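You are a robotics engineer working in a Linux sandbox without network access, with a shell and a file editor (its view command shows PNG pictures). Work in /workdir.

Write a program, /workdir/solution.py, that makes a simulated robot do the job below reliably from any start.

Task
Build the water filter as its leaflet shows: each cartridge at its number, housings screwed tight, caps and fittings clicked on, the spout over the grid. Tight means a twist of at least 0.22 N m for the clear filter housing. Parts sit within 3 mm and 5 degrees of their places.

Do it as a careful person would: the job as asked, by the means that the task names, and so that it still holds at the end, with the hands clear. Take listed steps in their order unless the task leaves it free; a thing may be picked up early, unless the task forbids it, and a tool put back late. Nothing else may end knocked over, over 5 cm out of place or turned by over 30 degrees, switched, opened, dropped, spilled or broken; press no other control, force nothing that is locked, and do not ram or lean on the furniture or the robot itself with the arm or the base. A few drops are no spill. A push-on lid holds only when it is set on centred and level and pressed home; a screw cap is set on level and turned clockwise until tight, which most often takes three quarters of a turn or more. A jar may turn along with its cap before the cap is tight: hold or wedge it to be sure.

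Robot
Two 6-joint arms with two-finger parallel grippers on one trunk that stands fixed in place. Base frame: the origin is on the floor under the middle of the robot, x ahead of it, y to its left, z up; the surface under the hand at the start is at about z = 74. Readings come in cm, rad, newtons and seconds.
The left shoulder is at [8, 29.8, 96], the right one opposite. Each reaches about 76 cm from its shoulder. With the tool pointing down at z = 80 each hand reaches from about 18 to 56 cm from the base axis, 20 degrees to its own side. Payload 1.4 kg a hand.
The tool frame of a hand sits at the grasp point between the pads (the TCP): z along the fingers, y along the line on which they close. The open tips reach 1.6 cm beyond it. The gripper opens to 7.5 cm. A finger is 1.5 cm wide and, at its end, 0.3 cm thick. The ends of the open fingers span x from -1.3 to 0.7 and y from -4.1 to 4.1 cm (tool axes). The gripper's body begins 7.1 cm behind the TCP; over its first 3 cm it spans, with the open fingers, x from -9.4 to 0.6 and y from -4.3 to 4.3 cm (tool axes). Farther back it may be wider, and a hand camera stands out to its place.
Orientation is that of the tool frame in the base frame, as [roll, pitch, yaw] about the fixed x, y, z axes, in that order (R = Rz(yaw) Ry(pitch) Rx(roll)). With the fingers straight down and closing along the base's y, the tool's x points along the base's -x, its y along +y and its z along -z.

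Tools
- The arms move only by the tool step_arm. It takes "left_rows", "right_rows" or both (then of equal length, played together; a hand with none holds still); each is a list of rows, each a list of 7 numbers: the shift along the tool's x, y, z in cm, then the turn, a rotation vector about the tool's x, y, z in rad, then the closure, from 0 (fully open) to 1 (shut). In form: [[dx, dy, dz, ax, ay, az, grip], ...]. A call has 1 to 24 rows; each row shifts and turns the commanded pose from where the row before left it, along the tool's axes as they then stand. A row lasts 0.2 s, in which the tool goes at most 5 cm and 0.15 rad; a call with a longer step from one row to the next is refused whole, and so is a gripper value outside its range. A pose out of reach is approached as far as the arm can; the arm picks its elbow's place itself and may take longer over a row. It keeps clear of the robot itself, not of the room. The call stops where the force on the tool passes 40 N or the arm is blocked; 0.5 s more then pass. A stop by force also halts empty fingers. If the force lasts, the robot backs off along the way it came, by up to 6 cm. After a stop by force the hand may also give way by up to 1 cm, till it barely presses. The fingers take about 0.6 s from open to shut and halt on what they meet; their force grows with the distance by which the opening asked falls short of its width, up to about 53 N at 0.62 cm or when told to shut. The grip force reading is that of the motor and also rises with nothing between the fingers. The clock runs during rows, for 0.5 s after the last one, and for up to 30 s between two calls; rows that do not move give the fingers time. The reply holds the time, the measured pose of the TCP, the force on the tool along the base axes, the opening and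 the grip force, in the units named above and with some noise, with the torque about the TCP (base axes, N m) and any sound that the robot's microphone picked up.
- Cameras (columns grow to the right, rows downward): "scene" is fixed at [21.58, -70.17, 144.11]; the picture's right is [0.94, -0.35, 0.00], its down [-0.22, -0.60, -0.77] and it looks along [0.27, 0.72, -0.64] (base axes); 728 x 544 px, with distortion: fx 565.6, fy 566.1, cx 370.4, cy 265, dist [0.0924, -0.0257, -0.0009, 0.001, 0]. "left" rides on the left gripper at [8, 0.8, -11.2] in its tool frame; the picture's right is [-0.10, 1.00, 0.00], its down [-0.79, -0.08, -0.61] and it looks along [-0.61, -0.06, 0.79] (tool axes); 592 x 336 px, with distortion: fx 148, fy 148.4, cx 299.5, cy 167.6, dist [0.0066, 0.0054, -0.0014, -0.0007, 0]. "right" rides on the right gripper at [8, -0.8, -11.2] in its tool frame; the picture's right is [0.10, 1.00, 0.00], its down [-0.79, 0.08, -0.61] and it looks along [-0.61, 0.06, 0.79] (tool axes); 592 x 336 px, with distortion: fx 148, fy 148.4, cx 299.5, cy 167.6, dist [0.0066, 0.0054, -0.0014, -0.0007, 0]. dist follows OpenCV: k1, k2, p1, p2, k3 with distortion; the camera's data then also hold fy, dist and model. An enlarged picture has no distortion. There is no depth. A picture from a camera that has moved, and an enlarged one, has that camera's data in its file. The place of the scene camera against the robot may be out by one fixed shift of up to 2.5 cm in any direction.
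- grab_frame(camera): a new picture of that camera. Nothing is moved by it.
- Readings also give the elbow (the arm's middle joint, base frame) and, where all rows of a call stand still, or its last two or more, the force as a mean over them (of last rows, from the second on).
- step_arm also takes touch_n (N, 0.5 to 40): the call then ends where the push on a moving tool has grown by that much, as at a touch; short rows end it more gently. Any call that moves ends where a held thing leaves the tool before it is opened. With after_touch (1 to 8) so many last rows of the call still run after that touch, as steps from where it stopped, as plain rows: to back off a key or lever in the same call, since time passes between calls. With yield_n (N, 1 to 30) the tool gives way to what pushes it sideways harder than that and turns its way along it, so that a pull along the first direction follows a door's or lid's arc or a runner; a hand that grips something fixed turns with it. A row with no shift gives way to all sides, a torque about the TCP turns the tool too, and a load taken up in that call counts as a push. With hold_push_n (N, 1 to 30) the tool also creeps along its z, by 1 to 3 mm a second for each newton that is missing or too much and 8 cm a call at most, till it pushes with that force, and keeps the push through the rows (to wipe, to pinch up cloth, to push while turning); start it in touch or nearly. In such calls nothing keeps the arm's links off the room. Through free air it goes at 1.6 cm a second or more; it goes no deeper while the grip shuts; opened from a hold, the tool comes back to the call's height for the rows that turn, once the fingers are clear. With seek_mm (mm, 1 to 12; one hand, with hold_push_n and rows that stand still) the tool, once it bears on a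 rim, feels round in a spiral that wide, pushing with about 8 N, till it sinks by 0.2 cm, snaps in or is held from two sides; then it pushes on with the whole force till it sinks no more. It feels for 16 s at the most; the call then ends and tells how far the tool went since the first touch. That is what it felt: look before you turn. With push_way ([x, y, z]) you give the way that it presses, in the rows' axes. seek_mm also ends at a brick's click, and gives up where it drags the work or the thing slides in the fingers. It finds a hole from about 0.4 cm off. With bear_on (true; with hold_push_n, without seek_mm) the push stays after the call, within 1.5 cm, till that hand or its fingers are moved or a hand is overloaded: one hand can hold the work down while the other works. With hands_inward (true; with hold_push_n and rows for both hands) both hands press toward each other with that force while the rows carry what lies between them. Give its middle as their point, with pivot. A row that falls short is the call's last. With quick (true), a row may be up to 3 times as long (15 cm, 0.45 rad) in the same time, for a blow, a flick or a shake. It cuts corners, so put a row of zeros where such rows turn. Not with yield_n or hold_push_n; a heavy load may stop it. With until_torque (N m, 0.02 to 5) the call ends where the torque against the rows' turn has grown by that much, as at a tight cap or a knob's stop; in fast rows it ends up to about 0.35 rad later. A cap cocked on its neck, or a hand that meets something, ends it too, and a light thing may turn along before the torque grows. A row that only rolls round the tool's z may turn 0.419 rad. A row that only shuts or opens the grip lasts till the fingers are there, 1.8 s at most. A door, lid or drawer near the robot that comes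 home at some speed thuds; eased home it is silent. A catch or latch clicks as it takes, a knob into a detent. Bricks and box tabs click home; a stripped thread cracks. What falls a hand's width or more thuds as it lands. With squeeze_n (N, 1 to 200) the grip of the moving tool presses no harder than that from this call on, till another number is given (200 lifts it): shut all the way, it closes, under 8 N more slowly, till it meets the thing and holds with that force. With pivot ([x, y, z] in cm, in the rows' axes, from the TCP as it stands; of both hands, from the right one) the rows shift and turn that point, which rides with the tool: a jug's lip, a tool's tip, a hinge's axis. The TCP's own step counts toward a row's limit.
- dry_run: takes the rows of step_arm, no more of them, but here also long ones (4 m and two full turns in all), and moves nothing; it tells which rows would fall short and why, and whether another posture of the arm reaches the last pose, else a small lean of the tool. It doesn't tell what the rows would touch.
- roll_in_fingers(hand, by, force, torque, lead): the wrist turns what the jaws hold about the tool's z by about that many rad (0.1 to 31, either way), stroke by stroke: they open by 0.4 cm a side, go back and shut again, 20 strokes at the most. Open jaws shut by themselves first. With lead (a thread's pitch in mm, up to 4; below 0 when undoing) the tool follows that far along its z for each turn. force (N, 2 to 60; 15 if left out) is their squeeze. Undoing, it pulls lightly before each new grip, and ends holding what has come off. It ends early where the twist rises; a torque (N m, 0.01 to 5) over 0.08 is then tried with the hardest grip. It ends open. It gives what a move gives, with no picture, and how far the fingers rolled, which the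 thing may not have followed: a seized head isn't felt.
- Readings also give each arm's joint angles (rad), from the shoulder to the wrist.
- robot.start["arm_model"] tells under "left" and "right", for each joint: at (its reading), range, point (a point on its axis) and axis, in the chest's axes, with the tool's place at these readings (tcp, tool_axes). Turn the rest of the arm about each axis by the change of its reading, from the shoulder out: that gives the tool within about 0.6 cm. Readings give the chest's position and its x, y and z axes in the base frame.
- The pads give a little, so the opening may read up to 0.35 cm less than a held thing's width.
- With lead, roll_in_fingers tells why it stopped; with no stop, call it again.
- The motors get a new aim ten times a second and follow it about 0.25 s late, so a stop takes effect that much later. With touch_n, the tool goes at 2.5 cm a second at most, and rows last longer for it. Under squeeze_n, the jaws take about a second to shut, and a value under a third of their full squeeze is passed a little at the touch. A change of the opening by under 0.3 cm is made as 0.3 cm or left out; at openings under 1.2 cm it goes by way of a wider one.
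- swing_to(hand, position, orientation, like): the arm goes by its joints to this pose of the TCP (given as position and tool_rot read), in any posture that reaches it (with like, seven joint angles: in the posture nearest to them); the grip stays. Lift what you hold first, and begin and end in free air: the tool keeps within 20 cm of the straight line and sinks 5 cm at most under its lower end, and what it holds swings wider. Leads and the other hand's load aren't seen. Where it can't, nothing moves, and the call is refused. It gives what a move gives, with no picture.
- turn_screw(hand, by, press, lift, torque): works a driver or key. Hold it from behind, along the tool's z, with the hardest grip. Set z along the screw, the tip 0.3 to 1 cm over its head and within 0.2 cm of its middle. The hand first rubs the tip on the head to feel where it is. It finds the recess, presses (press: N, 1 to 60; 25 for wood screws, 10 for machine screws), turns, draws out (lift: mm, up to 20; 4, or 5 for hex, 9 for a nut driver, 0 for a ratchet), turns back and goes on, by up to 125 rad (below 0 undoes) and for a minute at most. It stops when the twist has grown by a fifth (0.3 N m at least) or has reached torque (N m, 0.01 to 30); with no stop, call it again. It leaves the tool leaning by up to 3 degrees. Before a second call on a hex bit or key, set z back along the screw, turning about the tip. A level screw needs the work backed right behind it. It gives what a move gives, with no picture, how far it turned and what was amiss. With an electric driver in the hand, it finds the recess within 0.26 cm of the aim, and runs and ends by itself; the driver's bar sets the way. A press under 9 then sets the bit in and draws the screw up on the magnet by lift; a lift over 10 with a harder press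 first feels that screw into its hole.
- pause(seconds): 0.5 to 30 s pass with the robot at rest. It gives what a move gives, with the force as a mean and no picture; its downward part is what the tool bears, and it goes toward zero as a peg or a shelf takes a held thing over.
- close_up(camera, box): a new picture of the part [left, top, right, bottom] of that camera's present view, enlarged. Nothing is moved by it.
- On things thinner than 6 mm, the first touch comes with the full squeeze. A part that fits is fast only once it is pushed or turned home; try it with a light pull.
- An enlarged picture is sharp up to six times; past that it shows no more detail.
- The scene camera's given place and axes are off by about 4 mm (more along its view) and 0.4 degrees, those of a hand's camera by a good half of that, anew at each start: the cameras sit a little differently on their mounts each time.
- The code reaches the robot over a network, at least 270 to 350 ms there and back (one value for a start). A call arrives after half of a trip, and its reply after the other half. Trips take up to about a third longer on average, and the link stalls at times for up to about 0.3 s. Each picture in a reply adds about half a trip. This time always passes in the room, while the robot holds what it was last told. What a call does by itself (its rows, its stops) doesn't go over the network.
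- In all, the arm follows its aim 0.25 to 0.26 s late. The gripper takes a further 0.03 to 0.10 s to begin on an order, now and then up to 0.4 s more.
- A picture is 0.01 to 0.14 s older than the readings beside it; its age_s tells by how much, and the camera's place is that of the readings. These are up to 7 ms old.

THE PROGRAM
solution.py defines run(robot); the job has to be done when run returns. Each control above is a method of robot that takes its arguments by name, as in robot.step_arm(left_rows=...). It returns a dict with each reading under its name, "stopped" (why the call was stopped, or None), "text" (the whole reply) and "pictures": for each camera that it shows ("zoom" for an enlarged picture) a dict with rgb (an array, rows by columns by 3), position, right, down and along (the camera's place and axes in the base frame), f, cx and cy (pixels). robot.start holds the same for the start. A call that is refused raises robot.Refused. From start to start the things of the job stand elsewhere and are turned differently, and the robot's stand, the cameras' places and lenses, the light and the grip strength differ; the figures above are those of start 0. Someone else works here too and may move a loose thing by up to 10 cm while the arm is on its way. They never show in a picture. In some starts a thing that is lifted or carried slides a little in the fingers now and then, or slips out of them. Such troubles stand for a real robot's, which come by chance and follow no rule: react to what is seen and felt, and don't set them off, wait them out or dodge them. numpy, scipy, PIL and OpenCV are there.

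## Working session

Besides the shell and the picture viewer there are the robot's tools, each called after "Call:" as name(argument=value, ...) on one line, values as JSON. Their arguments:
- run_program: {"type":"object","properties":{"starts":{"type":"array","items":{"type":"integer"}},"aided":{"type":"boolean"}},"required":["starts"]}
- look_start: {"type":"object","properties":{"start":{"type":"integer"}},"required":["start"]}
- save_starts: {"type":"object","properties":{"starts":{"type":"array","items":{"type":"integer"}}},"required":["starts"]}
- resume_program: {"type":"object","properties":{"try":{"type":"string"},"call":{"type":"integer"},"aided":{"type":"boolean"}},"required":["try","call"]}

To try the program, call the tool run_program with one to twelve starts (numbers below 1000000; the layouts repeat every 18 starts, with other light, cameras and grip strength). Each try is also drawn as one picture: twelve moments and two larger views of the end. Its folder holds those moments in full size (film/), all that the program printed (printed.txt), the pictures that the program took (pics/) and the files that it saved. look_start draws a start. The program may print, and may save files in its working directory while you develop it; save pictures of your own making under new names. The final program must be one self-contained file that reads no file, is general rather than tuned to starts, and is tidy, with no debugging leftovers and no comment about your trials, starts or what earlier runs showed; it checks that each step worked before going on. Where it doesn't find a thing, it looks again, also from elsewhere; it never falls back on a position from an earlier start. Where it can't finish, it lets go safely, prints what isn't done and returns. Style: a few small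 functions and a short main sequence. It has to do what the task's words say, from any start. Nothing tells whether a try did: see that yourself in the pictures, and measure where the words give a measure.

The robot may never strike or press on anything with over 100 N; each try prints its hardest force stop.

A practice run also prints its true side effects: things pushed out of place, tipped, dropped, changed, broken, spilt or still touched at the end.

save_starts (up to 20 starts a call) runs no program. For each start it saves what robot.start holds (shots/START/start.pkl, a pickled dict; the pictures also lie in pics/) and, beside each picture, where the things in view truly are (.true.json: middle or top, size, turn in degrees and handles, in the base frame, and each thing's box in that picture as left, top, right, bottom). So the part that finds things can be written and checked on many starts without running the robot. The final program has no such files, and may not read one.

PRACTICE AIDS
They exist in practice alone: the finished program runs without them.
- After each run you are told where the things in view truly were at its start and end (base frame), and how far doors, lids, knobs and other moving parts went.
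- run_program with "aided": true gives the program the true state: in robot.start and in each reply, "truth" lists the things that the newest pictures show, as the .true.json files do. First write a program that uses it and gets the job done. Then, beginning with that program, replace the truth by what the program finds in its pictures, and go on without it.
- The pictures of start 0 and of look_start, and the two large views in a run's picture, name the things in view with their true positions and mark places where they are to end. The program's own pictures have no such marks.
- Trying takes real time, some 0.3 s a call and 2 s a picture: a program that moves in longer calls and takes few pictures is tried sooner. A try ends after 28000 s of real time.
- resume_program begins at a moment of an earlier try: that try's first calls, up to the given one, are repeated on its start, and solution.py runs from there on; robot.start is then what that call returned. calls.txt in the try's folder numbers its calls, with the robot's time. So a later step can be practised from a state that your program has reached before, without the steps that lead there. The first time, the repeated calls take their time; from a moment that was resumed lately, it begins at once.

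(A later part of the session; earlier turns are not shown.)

```bash
cd /workdir; cat src/a_geometry.py src/b_shapes.py src/c_parts.py
```

```text
"""Builds the water filter of the leaflet with two arms. Lengths are in cm, poses are 4 x 4 matrices."""
from copy import copy
from functools import cached_property

import cv2
import numpy as np
from numpy.linalg import inv, norm
from scipy import ndimage
from scipy.optimize import least_squares
from scipy.spatial import ConvexHull
from scipy.spatial.transform import Rotation

cv2.setNumThreads(1)
RANDOM = np.random.default_rng(0)
PI = np.pi
UP = np.array([0., 0., 1.])
TABLE = 74.0


class Setback(Exception):
    """A step did not work; it may be tried again."""


# ---------------------------------------------------------------- poses

def pose(shift=(0, 0, 0), turn=(0, 0, 0)):
    """The pose, or array of poses, with this shift and rotation vector."""
    shift, turn = np.broadcast_arrays(np.asarray(shift, float), np.asarray(turn, float))
    out = np.zeros(shift.shape[:-1] + (4, 4))
    out[..., :3, :3] = Rotation.from_rotvec(turn.reshape(-1, 3).copy()).as_matrix().reshape(shift.shape + (3,))
    out[..., :3, 3] = shift
    out[..., 3, 3] = 1
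    return out


def spin(axis, angle):
    return pose(turn=np.multiply.outer(angle, np.eye(3)['xyz'.index(axis)]))


def exp(twist):
    return pose(twist[..., :3], twist[..., 3:])


def log(frame):
    turn = Rotation.from_matrix(frame[..., :3, :3].reshape(-1, 3, 3)).as_rotvec()
    return np.concatenate([frame[..., :3, 3], turn.reshape(frame.shape[:-2] + (3,))], -1)


def apply(frame, points):
    return np.asarray(points, float) @ np.swapaxes(frame[..., :3, :3], -1, -2) + frame[..., None, :3, 3]


def unit(vectors):
    return vectors / (norm(vectors, axis=-1, keepdims=True) + 1e-12)


def circle(count):
    return np.arange(count) * 2 * PI / count


def doubt(frame, shift, turn):
    """Columns: the small motions of these sizes along and about the axes of frame, as twists."""
    axes, origin = frame[:3, :3], frame[:3, 3]
    twists = np.block([[axes, np.cross(origin, axes.T).T], [np.zeros((3, 3)), axes]])
    return twists * np.r_[np.broadcast_to(shift, 3), np.broadcast_to(turn, 3)]


def climb(score, frames, spread, rounds=6, brood=60):
    """Improves each frame by ever smaller random motions; gives frames and scores, best first."""
    for level in range(rounds):
        twists = RANDOM.normal(size=(len(frames), brood, spread.shape[-1])) @ np.swapaxes(spread, -1, -2)
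        twists[:, 0] = 0
        trials = frames[:, None] @ exp(twists * .7 ** level)
        scores = score(trials.reshape(-1, 4, 4)).reshape(len(frames), brood)
        frames = trials[np.arange(len(frames)), scores.argmax(1)]
    order = np.argsort(-scores.max(1))
    return frames[order], scores.max(1)[order]


# ---------------------------------------------------------------- kinematics

LOW = np.array([-2.58, -1.536, .30, -1.536, -1.536, -2.059])
HIGH = np.array([2.58, 2.059, 3.054, 1.536, 1.536, 2.059])


def links(side, joints):
    """Frames of the six links and of the tool; side is 1 for the left arm, -1 for the right."""
    q = np.moveaxis(np.asarray(joints, float), -1, 0)
    chain = [((6, 30 * side, 96), 'z', q[0]), ((2, 0, 0), 'y', q[1]), ((0, 0, 26.4), 'y', q[2] - PI / 2),
             ((24.5, 0, 6), 'y', q[3]), ((7.4, 0, 0), 'z', -q[4]), ((0, 0, 0), 'x', q[5]),
             ((16.63, 0, -4.4), 'y', PI / 2)]
    frames = [np.eye(4)]
    for shift, axis, angle in chain:
        frames.append(frames[-1] @ pose(shift, np.multiply.outer(angle, np.eye(3)['xyz'.index(axis)])))
    return frames[1:]


def forward(side, joints):
    return links(side, joints)[-1]


def inverse(side, tool):
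    """The joint angles for these tool poses; out of reach they lie beyond the joints' ranges."""
    x, y, z, place = (tool[..., :3, i] for i in range(4))
    wrist = place - 16.63 * z - 4.4 * x - (6, 30 * side, 96)
    yaw = np.arctan2(wrist[..., 1], wrist[..., 0])
    cos, sin = np.cos(yaw), np.sin(yaw)
    across = [v[..., 1] * cos - v[..., 0] * sin for v in (x, y, z)]
    pitch = np.arctan2(-z[..., 2], z[..., 0] * cos + z[..., 1] * sin)
    out = np.hypot(wrist[..., 0], wrist[..., 1]) - 2 - 7.4 * np.cos(pitch)
    up = wrist[..., 2] + 7.4 * np.sin(pitch)
    upper, fore = 26.4, np.hypot(24.5, 6)
    bend = np.arccos(np.clip((out ** 2 + up ** 2 - upper ** 2 - fore ** 2) / (2 * upper * fore), -1, 1))
    shoulder = np.arctan2(out, up) - np.arctan2(fore * np.sin(bend), upper + fore * np.cos(bend))
    elbow = bend + np.arctan2(6, 24.5)
    return np.stack([yaw, shoulder, elbow, pitch - shoulder - elbow + PI / 2,
                     -np.arcsin(np.clip(across[2], -1, 1)), np.arctan2(across[0], across[1])], -1)


def sag(side, joints):
    """How far the joints give under the arm's weight."""
    frames = links(side, joints)
    masses = [(1, (0, 0, 13), 1.2), (2, (12, 0, 4), .9), (3, (4, 0, 0), .4), (5, (6, 0, 0), 1.)]
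    give = np.zeros(6)
    for joint, axis, softness in ((1, (0, 1, 0), .0007), (2, (0, 1, 0), .0031), (3, (0, 1, 0), .0052),
                                  (4, (0, 0, -1), .017)):
        moment = sum(mass * (apply(frames[link], [at])[0] - frames[joint][:3, 3])
                     for link, at, mass in masses if link >= joint)
        give[joint] = softness * np.cross(moment, -.098 * UP) @ frames[joint][:3, :3] @ axis
    return give
# ---------------------------------------------------------------- shapes

def hull(points):
    """The face planes of a convex hull, and samples of its edges: point, direction and both normals."""
    body = ConvexHull(points)
    planes, samples = body.equations, []
    for face, neighbours in enumerate(body.neighbors):
        for corner, other in enumerate(neighbours):
            if face < other and planes[face, :3] @ planes[other, :3] < 1 - 1e-6:
                a, b = points[np.delete(body.simplices[face], corner)]
                count = max(1, round(norm(b - a) / .25))
                samples += [(a + (b - a) * t, unit(b - a), planes[face, :3], planes[other, :3])
                            for t in (np.arange(count) + .5) / count]
    return np.unique(planes.round(5), axis=0), np.array(samples)


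class Solid:
    """A convex piece of a shape, maybe with a convex hollow. With along, only edges that run that way show."""

    def __init__(self, colour, points, hollow=None, along=None):
        self.colour, self.points = colour, points
        self.planes, self.edges = hull(points)
        self.hollow = np.array([[0, 0, 1, 1e3]])
        if hollow is not None:
            walls, rims = hull(hollow)
            self.hollow = walls[norm(walls[:, None] - self.planes, axis=2).min(1) > 1e-3]
            rims = rims[(rims[:, 2] * rims[:, 3]).sum(1) < .85]
            rims[:, 3] = -rims[:, 2]
            self.edges = np.vstack([self.edges, rims])
        if along is not None:
            self.edges = self.edges[abs(self.edges[:, 1] @ unit(np.asarray(along))) > .3]

    def holds(self, points, margin):
        depth = [(points @ planes[:, :3].T + planes[:, 3]).max(-1) for planes in (self.planes, self.hollow)]
        return (depth[0] < margin) & (depth[1] > -margin)


def lathe(*profile, at=(0, 0, 0), sides=36):
    """Points of the body of revolution with this profile of (radius, height)."""
    return np.array([(r * np.cos(a), r * np.sin(a), z) for r, z in profile for a in circle(sides)]) + at


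def block(length, width, bottom, top, at=(0, 0, 0)):
    return np.array([(i * length / 2, j * width / 2, z) for i in (-1, 1) for j in (-1, 1) for z in (bottom, top)]) + at


def bent_tube(colour, centre, bend, radius, angles):
    """Solids of a tube that runs round the z axis of the frame centre."""
    section = apply(pose((bend, 0, 0), (PI / 2, 0, 0)), lathe((radius, 0), sides=12))
    cuts = apply(centre @ spin('z', angles), section)
    solids = [Solid(colour, np.vstack(pair)) for pair in zip(cuts, cuts[1:])]
    for solid, a, b in zip(solids, cuts, cuts[1:]):
        solid.edges = solid.edges[abs(solid.edges[:, 1] @ unit(b.mean(0) - a.mean(0))) > .9]
    return solids


class Shape:
    """A rigid body made of solids: what it hides, its outline from a viewpoint and how far points are from it."""

    def __init__(self, *solids):
        self.solids = solids
        self.edges = np.vstack([solid.edges for solid in solids])
        self.points = np.vstack([solid.points for solid in solids])
        self.low, self.high = self.points.min(0), self.points.max(0)
        self.middle = (self.low + self.high) / 2
        self.radius = norm(self.points - self.middle, axis=1).max()
        groups = [planes for s in solids if s.colour != 'clear' for planes in (s.planes, s.hollow)]
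        self.planes = np.vstack(groups).astype(np.float32)
        self.firsts = np.cumsum([0] + [len(planes) for planes in groups[:-1]])

    def hides(self, points, eye, margin):
        rays = eye - points
        reach = np.clip(((self.middle - points) * rays).sum(1) / (rays ** 2).sum(1), 0, 1)
        hidden = norm(points + reach[:, None] * rays - self.middle, axis=1) < self.radius + max(margin, 0)
        if hidden.any():
            grown = np.repeat(np.resize([margin, -margin], len(self.firsts)), np.diff([*self.firsts, len(self.planes)]))
            slope = self.planes[:, :3] @ rays[hidden].T.astype(np.float32) + np.float32(1e-9)
            cross = ((grown - self.planes[:, 3])[:, None] - self.planes[:, :3] @ points[hidden].T).astype(np.float32)
            cross /= np.where(slope == 0, 1, slope)
            enter = np.maximum(np.maximum.reduceat(np.where(slope < 0, cross, 0), self.firsts), 0)
            leave = np.minimum(np.minimum.reduceat(np.where(slope > 0, cross, 1), self.firsts), 1)
            through_hollow = (enter[1::2] <= enter[::2]) & (leave[1::2] >= leave[::2])
            hidden[hidden] = ((enter[::2] < leave[::2]) & ~through_hollow).any(0)
        return hidden

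    def outline(self, eye):
        points, ways, one, two = self.edges.transpose(1, 0, 2)
        facing = ((eye - points) * one).sum(1), ((eye - points) * two).sum(1)
        shows = np.flatnonzero((facing[0] * facing[1] < 0) | (((one * two).sum(1) < .6) & (facing[0] > 0)))
        shows = shows[~self.hides(points[shows], eye, -.03)]
        return points[shows], ways[shows]

    @cached_property
    def grid(self):
        """Cell size, and for each cell the number of its solid (0 for none) and the distance to the shape."""
        cell = max(.1, (self.high - self.low).prod() ** (1 / 3) / 90)
        owner = np.zeros(np.rint((self.high - self.low) / cell).astype(int) + 1, np.uint8)
        for number, solid in enumerate(self.solids, 1):
            first, last = (np.rint((f(solid.points, 0) - self.low) / cell).astype(int) for f in (np.min, np.max))
            for layer in range(first[2], last[2] + 1):
                index = np.mgrid[first[0]:last[0] + 1, first[1]:last[1] + 1, layer:layer + 1].reshape(3, -1).T
                owner[tuple(index[solid.holds(self.low + index * cell, cell / 2)].T)] = number
        return cell, owner, (ndimage.distance_transform_edt(owner == 0) * cell).astype(np.float32)

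    def distance(self, points):
        cell, _, distances = self.grid
        inside = np.clip(points, self.low, self.high)
        index = np.rint((inside - self.low) / cell).astype(int)
        return np.hypot(distances[index[..., 0], index[..., 1], index[..., 2]], norm(points - inside, axis=-1))

    @cached_property
    def skin(self):
        """Points spread evenly over the shape's edges."""
        points = self.edges[:, 0]
        chosen, far = [0], norm(points - points[0], axis=1)
        while len(chosen) < 90 and far.max() > .5:
            chosen.append(far.argmax())
            far = np.minimum(far, norm(points - points[chosen[-1]], axis=1))
        return points[chosen]


class Body:
    """A shape at a pose."""

    def __init__(self, shape, frame):
        self.shape, self.frame = shape, frame

    @property
    def middle(self):
        return apply(self.frame, [self.shape.middle])[0]

    def hides(self, points, eye, margin):
        local = apply(inv(self.frame), np.vstack([eye, points]))
        return self.shape.hides(local[1:], local[0], margin)
# ---------------------------------------------------------------- the things of the job

COLOURS = {  # tints and how much they vary
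    'red': [(1.05, -.08, -.5), (.25, .13, .5)], 'orange': [(.7, -.38, -.3), (.15, .12, .4)],
    'blue': [(-.33, .53, -.35), (.2, .16, .5)], 'wood': [(.43, -.19, -.28), (.09, .07, .3)],
    'white': [(.155, .045, .25), (.06, .055, .33)], 'steel': [(.145, .08, .15), (.07, .06, .6)],
    'grey': [(.12, .115, -.35), (.06, .055, .3)], 'black': [(.13, .09, -1.1), (.1, .08, .45)]}
BASE_HEIGHT = 3.3
NECKS = [(4.2, 8.8, 0), (4.2, 0, 0), (4.2, -8.8, 0)]
SPOUT_STUB, KNOB_STUB, ELBOW_STUB = (-4.4, 10.2, 0), (-4.4, -5.2, 0), (-4.4, -10.4, 0)
DISH_FRAME = (-4.4, 3, 0)
FINGER_SECTIONS = np.array([(1.45, -.52, .25), (.25, -1.35, .49), (-1.35, -2.87, .83), (-3.15, -4.94, 1.56),
                            (-5.2, -8.97, 2.42), (-6.6, -9.1, 2.3)])  # height, back edge and thickness


def base_shape():
    corner = lathe((.47, -BASE_HEIGHT), (.47, -.47), (.41, -.24), (.24, -.06), (0, 0), sides=12)
    solids = [Solid('white', np.vstack([corner + (.1 + x, y, 0) for x in (-8.13, 8.13) for y in (-12.53, 12.53)])),
              Solid('white', block(6.2, 9.2, 0, .38, DISH_FRAME), block(5.7, 8.7, 0, .38, DISH_FRAME))]
    solids[0].edges = solids[0].edges[solids[0].edges[:, 0, 2] > .6 - BASE_HEIGHT]
    for at in NECKS:
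        solids += [Solid('grey', lathe((2.38, 0), (2.38, 1.52), at=at), lathe((2.02, 0), (2.02, 1.52), at=at)),
                   Solid('grey', lathe((.6, 0), (.6, 2.5), (.4, 3), at=at, sides=24))]
    for at in (SPOUT_STUB, KNOB_STUB, ELBOW_STUB):
        solids.append(Solid('grey', lathe((.58, 0), (.58, 1.08), (.44, 1.38), at=at, sides=24)))
    return Shape(*solids)


def finger_solids(side, opening=0.):
    cuts = [[(x, side * (opening / 2 + y), z) for x in (back, .63) for y in (0, thick)]
            for z, back, thick in FINGER_SECTIONS]
    return [Solid('black', np.vstack(pair), along=UP) for pair in zip(cuts, cuts[1:])]


BASE = base_shape()
FINGERS = {side: Shape(*finger_solids(side)) for side in (-1, 1)}
OPEN_JAWS = Shape(*finger_solids(-1, 7.5)[:4], *finger_solids(1, 7.5)[:4])
PALM = Shape(Solid('black', block(9.6, 9.6, -9.6, -5.6, (-4.1, 0, 0))))
LIMBS = {1: Shape(Solid('white', block(9, 9, -5, 31))), 2: Shape(Solid('white', block(34, 9, -4, 10, (12, 0, 0)))),
         3: Shape(Solid('black', block(14, 8, -4, 8, (4, 0, 0)))),
         6: Shape(Solid('black', block(7, 7, -17, -9, (-4.4, 0, 0))), Solid('black', block(12, 4, -14.5, -10.5, (5, 0, 0))))}


class Kind(Shape):
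    """A kind of loose thing; its frame is at the middle of its foot, with z up as it is built in.

    rests: how it may lie on the table; wobble: how far it may lean from that; fold: the turns about z that leave it
    the same.
    """

    def __init__(self, name, solids, rests=(pose(),), wobble=.01, fold=24):
        super().__init__(*solids)
        self.name, self.colour, self.rests, self.wobble = name, solids[0].colour, np.array(rests), wobble
        self.twins = spin('z', circle(fold))

    @cached_property
    def probes(self):
        """Points in the solids of the thing's own colour, and points a little outside its shape."""
        points = RANDOM.uniform(self.low - 1.3, self.high + 1.3, (6000, 3))
        inside = np.any([solid.holds(points, .02) for solid in self.solids if solid.colour == self.colour], 0)
        return points[inside][:60], points[abs(self.distance(points) - 1) < .3][:60]

    def likeness(self, tints):
        middle, spread = np.float32(COLOURS[self.colour])
        return np.exp(-(((tints - middle) / spread) ** 2).sum(-1) / 2)

    def resembles(self, colour):
        return colour in COLOURS and self.likeness(COLOURS[colour][0]) > .1

    def apart(self, one, others):
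        """How far poses of the thing are from one pose."""
        marks = [(0, 0, 0), (0, 0, self.high[2] + self.high[0]), (0, self.low[1] * (len(self.twins) < 3), 0)]
        return norm(apply(one @ self.twins[:2], marks) - apply(others, marks)[..., None, :, :], axis=-1).max(-1).min(-1)


def lying(height, middle, roll=0., slope=0.):
    """The pose of a thing on its side, with this point of its axis at this height."""
    return pose((0, 0, height)) @ spin('y', PI / 2 + slope) @ pose((0, 0, -middle), (0, 0, roll))


def cartridge(colour):
    return Kind(f'{colour} cartridge', [Solid(colour, lathe((1.9, 0), (1.9, 9.4))),
                                        Solid('grey', lathe((.67, 9.4), (.67, 10.08), (.55, 10.3), sides=24))],
                [pose(), lying(1.9, 4.7)])


RING = Kind('ring', [Solid('red', lathe((2.95, .1), (2.95, .39)), lathe((2.44, .1), (2.44, .39))),
                     Solid('red', lathe((2.95, .39), (2.85, .5)), lathe((2.44, .39), (2.54, .5)))],
            [pose((0, 0, z)) for z in (0, 1.8, BASE_HEIGHT)], .12)
CARTRIDGES = [cartridge(colour) for colour in ('white', 'black', 'orange')]
CAP = Kind('cap', [Solid('blue', lathe((1.5, 0), (1.5, 1.17), (1.3, 1.38)))], [pose(), lying(1.5, .69)])
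KNOB = Kind('knob', [Solid('black', lathe((1.5, 0), (1.5, 2.05), (1.2, 2.4)))], [pose(), lying(1.5, 1.2)])
HOUSING = Kind('housing', [Solid('blue', lathe((2.88, 0), (2.88, 1.73)), lathe((2.47, 0), (2.47, 1.73))),
                           Solid('blue', lathe((2.88, 9.05), (2.88, 10.6)), lathe((2.6, 9.05), (2.6, 10.6))),
                           Solid('clear', lathe((2.8, .1), (2.8, 11), (2.04, 11.6)))], [pose(), lying(2.88, 5.8)])
DISH = Kind('dish', [Solid('grey', block(5.55, 8.5, 0, 1.58), block(5.11, 8.06, .24, 1.58))], fold=2)
GRID = Kind('grid', [*[Solid('steel', block(.26, 7.7, 0, 2.3, (x, 0, 0))) for x in (-2.22, 2.22)],
                     *[Solid('steel', block(4.7, .7, 2.15, 2.3, (0, 1.167 * y, 0))) for y in range(-3, 4)]], fold=2)
ELBOW = Kind('elbow', [Solid('grey', lathe((1.1, 0), (1.1, 2.66), (.79, 3.05)), lathe((.62, 0), (.62, 1.4))),
                       Solid('grey', apply(pose((0, 0, 2.12), (PI / 2, 0, 0)),
                                           lathe((.67, .8), (.67, 2.04), (.57, 2.34), sides=24)))],
             [pose(), lying(1.1, 1.5, .23), lying(1.1, 1.5, PI - .23)], .04, 1)
SPOUT = Kind('spout', [Solid('steel', lathe((1.63, 0), (1.63, 2.55), (.65, 3.3)), lathe((.62, 0), (.62, 1.4))),
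                       Solid('steel', lathe((.48, 3.3), (.48, 9.05), sides=18), along=UP),
                       *bent_tube('steel', pose((0, -3.53, 9.05), (0, PI / 2, 0)), 3.53, .48,
                                  np.linspace(PI / 2, 3 * PI / 2, 9))],
             [pose((0, 0, 1.2)), *[lying(z, 6, roll) for z in (1.3, 2.2) for roll in (0, PI)]], .12, 1)
RING_RACK = Kind('ring rack', [Solid('wood', block(7.7, 23.8, 0, 1)), Solid('wood', block(2, 23.8, 1, 1.77))], fold=2)
SPOUT_RACK = Kind('spout rack', [Solid('wood', block(6, 11.6, 0, 1.2)),
                                 Solid('wood', lathe((.55, 1.2), (.55, 2.6), at=(0, 2.1, 0), sides=12))], fold=1)
LEAFLET = Kind('leaflet', [Solid('white', apply(spin('y', .41), block(.3, 43, 0, 30)))], fold=1)
LEAFLET.probes = [apply(spin('y', .41), points) for points in (
    [(0, y, z) for y in np.linspace(-21, 21, 15) for z in (.5, 3, 6, 10)],
    [(0, y, z) for y in (-23, 23) for z in range(1, 11)] + [(-1.5, y, -.6) for y in range(-20, 21, 2)])]
```

```bash
cd /workdir; cat src/d_vision.py src/e_arm.py
```

```text
# ---------------------------------------------------------------- fitting shapes to pictures

class View:
    """A picture without distortion, the pose of its camera and the bodies that may be in the way."""

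    def __init__(self, picture, camera, blockers=()):
        self.rgb, self.camera, self.blockers = picture['rgb'], camera, list(blockers)
        self.focal, self.centre = picture['f'], np.array([picture['cx'], picture['cy']])
        self.size = np.array(self.rgb.shape[1::-1])

    @cached_property
    def smooth(self):
        return cv2.GaussianBlur(np.sqrt(self.rgb + np.float32(15)), (0, 0), .8)

    @cached_property
    def tints(self):
        """Per pixel: log of red and of blue over green, and log brightness, with the table at (0, 0, 0)."""
        level = np.log(cv2.GaussianBlur(self.rgb.astype(np.float32), (0, 0), .7) + 6)
        tint = np.dstack([level[..., 0] - level[..., 1], level[..., 2] - level[..., 1], level.mean(2)])
        table = np.array([-.16, -.1, 5.05], np.float32)
        for width in (.09, .05, .03):
            near = (norm(tint[..., :2] - table[:2], axis=2) < width) & (tint[..., 2] > 4.3)
            table = np.median(tint[near], axis=0) if near.mean() > .01 else table
        return tint - table

    def colouring(self, kind, known):
        """Two planes: how much each pixel has the kind's colour, and 0 where known bodies hide or resemble it."""
        free = np.zeros(self.rgb.shape[:2], np.uint8)
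        free[1:-1, 1:-1] = 1
        for body in [*self.blockers, *known]:
            for solid in body.shape.solids:
                counts = body in self.blockers or np.ptp(solid.points[:, 2]) > 5 or kind.resembles(solid.colour)
                if counts and (apply(inv(self.camera) @ body.frame, solid.points)[:, 2] > .5).all():
                    cv2.fillConvexPoly(free, cv2.convexHull(self.pixels(body.frame, solid.points).astype(np.int32)), 0)
        free = cv2.erode(free, np.ones((3, 3))).astype(np.float32)
        return np.dstack([kind.likeness(self.tints) * free, free])

    def pixels(self, frames, points):
        seen = apply(inv(self.camera) @ frames, points)
        return seen[..., :2] / np.maximum(seen[..., 2:], .1) * self.focal + self.centre

    def extent(self, shape, frame):
        """How large the shape shows, as far as it is in the picture."""
        at = self.pixels(frame, shape.skin)
        return at.std(0).mean() * ((at > 3) & (at < self.size - 4)).all(1).mean() ** 3

    def among(self, bodies):
        """The same view, with more bodies in the way."""
        view = copy(self)
        view.smooth, view.blockers = self.smooth, [*self.blockers, *bodies]
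        return view

    def outline(self, shape, frame):
        """The edge points of the shape that the picture should show, and their normals in the picture."""
        eye = self.camera[:3, 3]
        points, ways = shape.outline(apply(inv(frame), [eye])[0])
        at = self.pixels(frame, points)
        shown = ((at > 3) & (at < self.size - 4)).all(1)
        for body in self.blockers:
            shown[shown] = ~body.hides(apply(frame, points[shown]), eye, .07)
        ways = unit(self.pixels(frame, points + .01 * ways) - at)
        return points[shown], (ways[:, ::-1] * (1, -1))[shown]

    def grain(self, blur):
        """At each pixel, how strongly edges nearby run one way, as a vector of twice their normal's angle."""
        image = cv2.GaussianBlur(self.smooth, (0, 0), 1)
        gx, gy = (cv2.Sobel(image, -1, *order, scale=1 / 8) for order in ((1, 0), (0, 1)))
        xx, yy, xy = (gx * gx).sum(2), (gy * gy).sum(2), (gx * gy).sum(2)
        return cv2.GaussianBlur(np.dstack([xx - yy, 2 * xy]) / (xx + yy + .06)[..., None], (0, 0), blur)

    def edges_near(self, at, normals, reach):
        """For each pixel the offset along its normal to the likeliest edge within reach, and a weight."""
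        steps = np.arange(-reach - 1, reach + 2)
        lines = at[:, None] + normals[:, None] * steps[:, None]
        profile = sum(sample(self.smooth, lines + (normals[:, ::-1] * (side, -side))[:, None]) for side in (-2, 0, 2))
        slope = norm(profile[:, 2:] - profile[:, :-2], axis=2) / 3
        left, mid, right = slope[:, :-2], slope[:, 1:-1], slope[:, 2:]
        peaks = mid * ((mid >= left) & (mid > right))
        best = np.arange(len(at)), (np.sqrt(peaks) * np.exp(-(steps[2:-2] / reach) ** 2)).argmax(1)
        shift = (left - right)[best] / np.minimum(2 * (left - 2 * mid + right)[best], -1e-6)
        return steps[2:-2][best[1]] + np.clip(shift, -1, 1), np.clip(peaks[best] / .4 - .5, 0, 1)


def sample(image, at):
    at = at.astype(np.float32)
    return cv2.remap(image, at[..., 0], at[..., 1], cv2.INTER_LINEAR, borderMode=cv2.BORDER_REPLICATE)


class Fit:
    """A pose refined on the edges in pictures. support: the share of the outline found; certainty: its information."""

    def __init__(self, views, shape, frame, guess, spread, reaches=(7, 5, 4, 3)):
        self.frame, self.support, self.found = frame, 0, 0
        self.certainty = prior = inv(spread @ spread.T)
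        for reach in reaches:
            sights = [(view, *view.outline(shape, self.frame)) for view in views]
            sights = [self.match(*sight, reach) for sight in sights if len(sight[1]) >= 12]
            if not sights:
                return
            weights = np.concatenate([sight[-1] for sight in sights])
            for _ in range(4):
                misses, slopes = map(np.concatenate, zip(*(self.misses(*sight[:-1]) for sight in sights)))
                weighted = slopes.T * weights / (1 + (3 * misses / reach) ** 2) ** 2
                self.certainty = weighted @ slopes + prior
                pull = weighted @ misses - prior @ log(inv(guess) @ self.frame)
                self.frame = self.frame @ exp(np.linalg.solve(self.certainty, pull))
        self.found = (weights * np.exp(-(misses / 1.5) ** 2)).sum()
        self.support = self.found / len(misses)

    def match(self, view, points, normals, reach):
        at = view.pixels(self.frame, points)
        offsets, weights = view.edges_near(at, normals, reach)
        return view, points, normals, at + normals * offsets[:, None], weights

    def misses(self, view, points, normals, edges):
        """How far each point is from its edge, and how it moves toward it with a twist of the frame."""
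        relative = inv(view.camera) @ self.frame
        seen = apply(relative, points)
        pull = np.c_[normals, -(normals * seen[:, :2]).sum(1) / seen[:, 2]] * view.focal / seen[:, 2:]
        pull = pull @ relative[:3, :3]
        return ((edges - view.pixels(self.frame, points)) * normals).sum(1), np.c_[pull, np.cross(points, pull)]


def locate(views, shape, guess, spread):
    """The best fit of the shape near the guess; spread holds the twists by which the guess may be out."""
    fits = [Fit(views, shape, guess, guess, spread)]
    frames, marks = guess @ exp(RANDOM.normal(size=(1500, spread.shape[1])) @ spread.T), []
    for view in views:
        points, normals = view.outline(shape, guess)
        if len(points) >= 12:
            some = RANDOM.permutation(len(points))[:150]
            nx, ny = normals[some].T
            scatter = view.pixels(frames, points[some]).std(0).mean()
            marks.append((view, points[some], np.c_[nx * nx - ny * ny, 2 * nx * ny], scatter))
    if marks:
        for coarseness, keep, size in ((1 / 7, 10, .4), (0, 6, .15)):
            grains = [view.grain(max(2, scatter * coarseness)) for view, _, _, scatter in marks]

            def score(trials):
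                return sum((sample(grain, view.pixels(trials, points)) * doubled).sum((1, 2))
                           for grain, (view, points, doubled, _) in zip(grains, marks))

            frames, _ = climb(score, frames[np.argsort(-score(frames))[:keep]], spread * size, rounds=4)
        fits += [Fit(views, shape, frame, guess, spread) for frame in frames[:3]]
    return max(fits, key=lambda fit: fit.found * fit.support)
# ---------------------------------------------------------------- an arm and its camera

FULL_OPENING = 7.5
FRICTION = np.array([.001, .003, .003, .009, .009, .009])  # how far each joint trails its command
TABLE_VIEW = [152, 0, 448, 168]  # the part of a hand's picture that the gripper leaves free


def camera_pose(picture):
    axes = Rotation.from_matrix(np.array([picture[key] for key in ('right', 'down', 'along')]).T)
    return pose(picture['position'], axes.as_rotvec())


class Camera:
    """lens holds the data of the camera's whole picture, and camera its pose."""

    def close_up(self, box):
        return self.robot.close_up(camera=self.name, box=[int(edge) for edge in box])['pictures']['zoom']

    def zoom(self, points, margin, blockers=()):
        """A picture enlarged on these points."""
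        wide = View(self.lens, self.camera)
        seen = apply(inv(self.camera), points)
        at = wide.pixels(np.eye(4), points)[seen[:, 2] > 3]
        if not ((at > 0) & (at < wide.size)).all(1).any():
            raise Setback('out of sight')
        pad = margin * wide.focal / max(np.median(seen[:, 2]), 5)
        low, high = np.maximum(at.min(0) - pad, 0), np.minimum(at.max(0) + pad, wide.size)
        half = wide.size * np.clip(((high - low) / wide.size).max(), 1 / 6, 1) / 2
        middle = np.clip((low + high) / 2, half, wide.size - half)
        return self.picture([*(middle - half), *(middle + half)], blockers)


class SceneCamera(Camera):
    """The fixed camera; the arms may be in its way."""

    def __init__(self, robot, arms):
        self.robot, self.name, self.arms = robot, 'scene', arms
        self.lens = robot.start['pictures']['scene']
        self.camera = camera_pose(self.lens)

    def picture(self, box, blockers=()):
        robot = [body for arm in self.arms for body in (*arm.hand(), *arm.limbs())]
        return View(self.close_up(box), self.camera, [*robot, *blockers])


class Arm(Camera):
    """An arm, commanded in true poses: its readings are corrected by what the calibration finds."""

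    def __init__(self, robot, name):
        self.robot, self.name, self.side = robot, name, 1 if name == 'left' else -1
        self.offsets, self.shift = np.zeros(6), np.zeros(3)
        self.read(robot.start)
        self.aim, self.trail, self.closure = self.angles, np.zeros(6), 0.
        self.lens = robot.start['pictures'][name]
        self.mount = self.stated_mount = inv(forward(self.side, self.angles)) @ camera_pose(self.lens)
        self.load = None

    def read(self, reply):
        self.reply = reply
        turn = Rotation.from_euler('xyz', reply[f'{self.name}_tool_rot']).as_rotvec()
        self.note(pose(reply[f'{self.name}_position'], turn))
        self.opening = reply[f'{self.name}_gripper_width']

    def note(self, tool):
        self.angles = inverse(self.side, tool)
        self.bent = self.angles + sag(self.side, self.angles)

    @property
    def joints(self):
        return self.bent + self.offsets

    @property
    def tool(self):
        return self.place(self.joints)

    def place(self, joints):
        return pose(self.shift) @ forward(self.side, joints)

    def solve(self, tools):
        return inverse(self.side, pose(-self.shift) @ tools)

    def room(self, joints):
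        """How far the joints are from the ends of their ranges."""
        return np.minimum(joints - self.offsets - LOW, HIGH - joints + self.offsets).min(-1)

    def over(self, azimuth, radius, height, lean=0., roll=0.):
        """A tool pose given from the shoulder; azimuth and roll count outward, the fingers lean away."""
        swung = pose((6, 30 * self.side, height)) @ spin('z', azimuth * self.side) @ pose((radius, 0, 0))
        return swung @ spin('y', PI - lean) @ spin('z', roll * self.side)

    def overlook(self, x, y):
        """Moves, high above all things, to where the camera has this point of the table in its free view."""
        ahead, outward = x - 6, y * self.side - 30
        far = np.hypot(ahead, outward)
        lean = np.clip((far - 25) / 90, .05, .5)
        radius = np.clip(far + 8.6 + 11 * lean - 37 * np.tan(lean + .27), 20, 52)
        self.follow([self.solve(self.over(np.arctan2(outward, ahead), radius, 102, lean))])

    def step(self, rows, **options):
        """Plays the rows; gives why they were stopped, or None."""
        rows = [[*map(float, row), self.closure] for row in rows]
        self.read(self.robot.step_arm(**{f'{self.name}_rows': rows}, **options))
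        return self.reply['stopped']

    def play(self, aims, **options):
        """Commands these joint angles one after another, from the first, which is the present command."""
        tools = forward(self.side, aims)
        stopped = self.step(log(inv(tools[:-1]) @ tools[1:]), **options)
        self.aim, self.trail = (self.angles, np.zeros(6)) if stopped else (aims[-1], self.trail)
        return stopped

    def follow(self, path, speed=1., **options):
        """Moves through these joint angles, easing in and out and making up for the joints' friction."""
        path = np.vstack([self.joints, path])
        fine = np.vstack([path[:1]] + [np.linspace(a, b, 9)[1:] for a, b in zip(path, path[1:])])
        tools = forward(self.side, fine)
        steps = log(inv(tools[:-1]) @ tools[1:])
        way = np.r_[0, np.maximum(norm(steps[:, :3], axis=1) / 4.2, norm(steps[:, 3:], axis=1) / .115).cumsum()]
        count = int(1.45 * way[-1] / speed) + 2
        if count > 24:
            half = np.searchsorted(way, way[-1] / 2).clip(1, len(way) - 2)
            return self.follow(fine[1:half + 1], speed, **options) or self.follow(fine[half + 1:], speed, **options)
        times = np.linspace(0, 1, count + 1)
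        eased = way[-1] * (times / 4 + 3 / 8 * (1 - np.cos(PI * times)))
        goals = np.array([np.interp(eased, way, joint) for joint in fine.T]).T
        goals -= np.outer(times, sag(self.side, fine[-1]) - sag(self.side, fine[0]))
        aims, trail = [np.clip(self.aim, self.angles - FRICTION - .01, self.angles + FRICTION + .01)], self.trail
        for change in np.diff(goals, axis=0):
            before, trail = trail, np.clip(trail + 5 * change, -FRICTION, FRICTION)
            aims.append(aims[-1] + change + trail - before)
        self.trail = trail
        return self.play(aims, **options)

    def line(self, tool, speed=.5, **options):
        """Moves the tool straight to a pose."""
        motion = log(inv(self.tool) @ tool)
        path = self.solve(self.tool @ exp(np.outer(np.linspace(0, 1, 6)[1:], motion)))
        if self.room(path).min() < -.02:
            raise Setback('out of reach')
        return self.follow(path, speed, **options)

    def miss(self, tool):
        """How far the tool is from a pose, in cm, counting a turn as the way that it makes at 8 cm."""
        motion = log(inv(self.tool) @ tool)
        return max(norm(motion[:3]), 8 * norm(motion[3:]))

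    def centre(self, point, goal, within=.06):
        """Brings a point that rides with the tool over a goal, by the two joints with the least friction."""
        joints = np.eye(6)[[0, 2]]
        for _ in range(8):
            here = apply(self.tool, [point])[0]
            if norm((goal - here)[:2]) < within:
                break
            slopes = (apply(self.place(self.joints + 1e-3 * joints), [point])[:, 0] - here).T / 1e-3
            aims = self.aim, self.aim + np.linalg.solve(slopes[:2], (goal - here)[:2]) * (.9, .6) @ joints
            self.play(aims)

    def press(self, force, rows=3, **options):
        """Pushes straight down with this force; tells whether something clicked."""
        down = -forward(self.side, self.angles)[2, :3]
        self.step(np.zeros((rows, 6)), hold_push_n=force, push_way=down.tolist(), **options)
        self.aim, self.trail = self.angles, np.zeros(6)
        return 'click' in self.reply['text']

    def grip(self, opening, squeeze=200):
        self.closure = float(np.clip(1 - opening / FULL_OPENING, 0, 1))
        self.step(np.zeros((1, 6)), squeeze_n=squeeze)

    @property
    def camera(self):
        return self.tool @ self.mount

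    def hand(self):
        """The bodies of the gripper as its camera sees them."""
        fingers = [Body(FINGERS[side], self.tool @ pose((0, side * self.opening / 2, 0))) for side in (-1, 1)]
        return fingers + [Body(PALM, self.tool)]

    def limbs(self):
        frames = pose(self.shift) @ np.array(links(self.side, self.joints))
        return [Body(shape, frames[link]) for link, shape in LIMBS.items()]

    def picture(self, box, blockers=()):
        picture = self.close_up(box)
        self.note(camera_pose(picture) @ inv(self.stated_mount))
        return View(picture, self.camera, [*self.hand(), *blockers])

    def find_fingers(self):
        """Corrects the camera's place on the gripper by where it sees the open fingers."""
        view = self.picture([180, 110, 420, 246])
        view.blockers = self.hand()[2:]
        fit = locate([view], OPEN_JAWS, self.tool, doubt(self.mount, .25, .005))
        return inv(fit.frame) @ self.camera if fit.support > .4 else None
```

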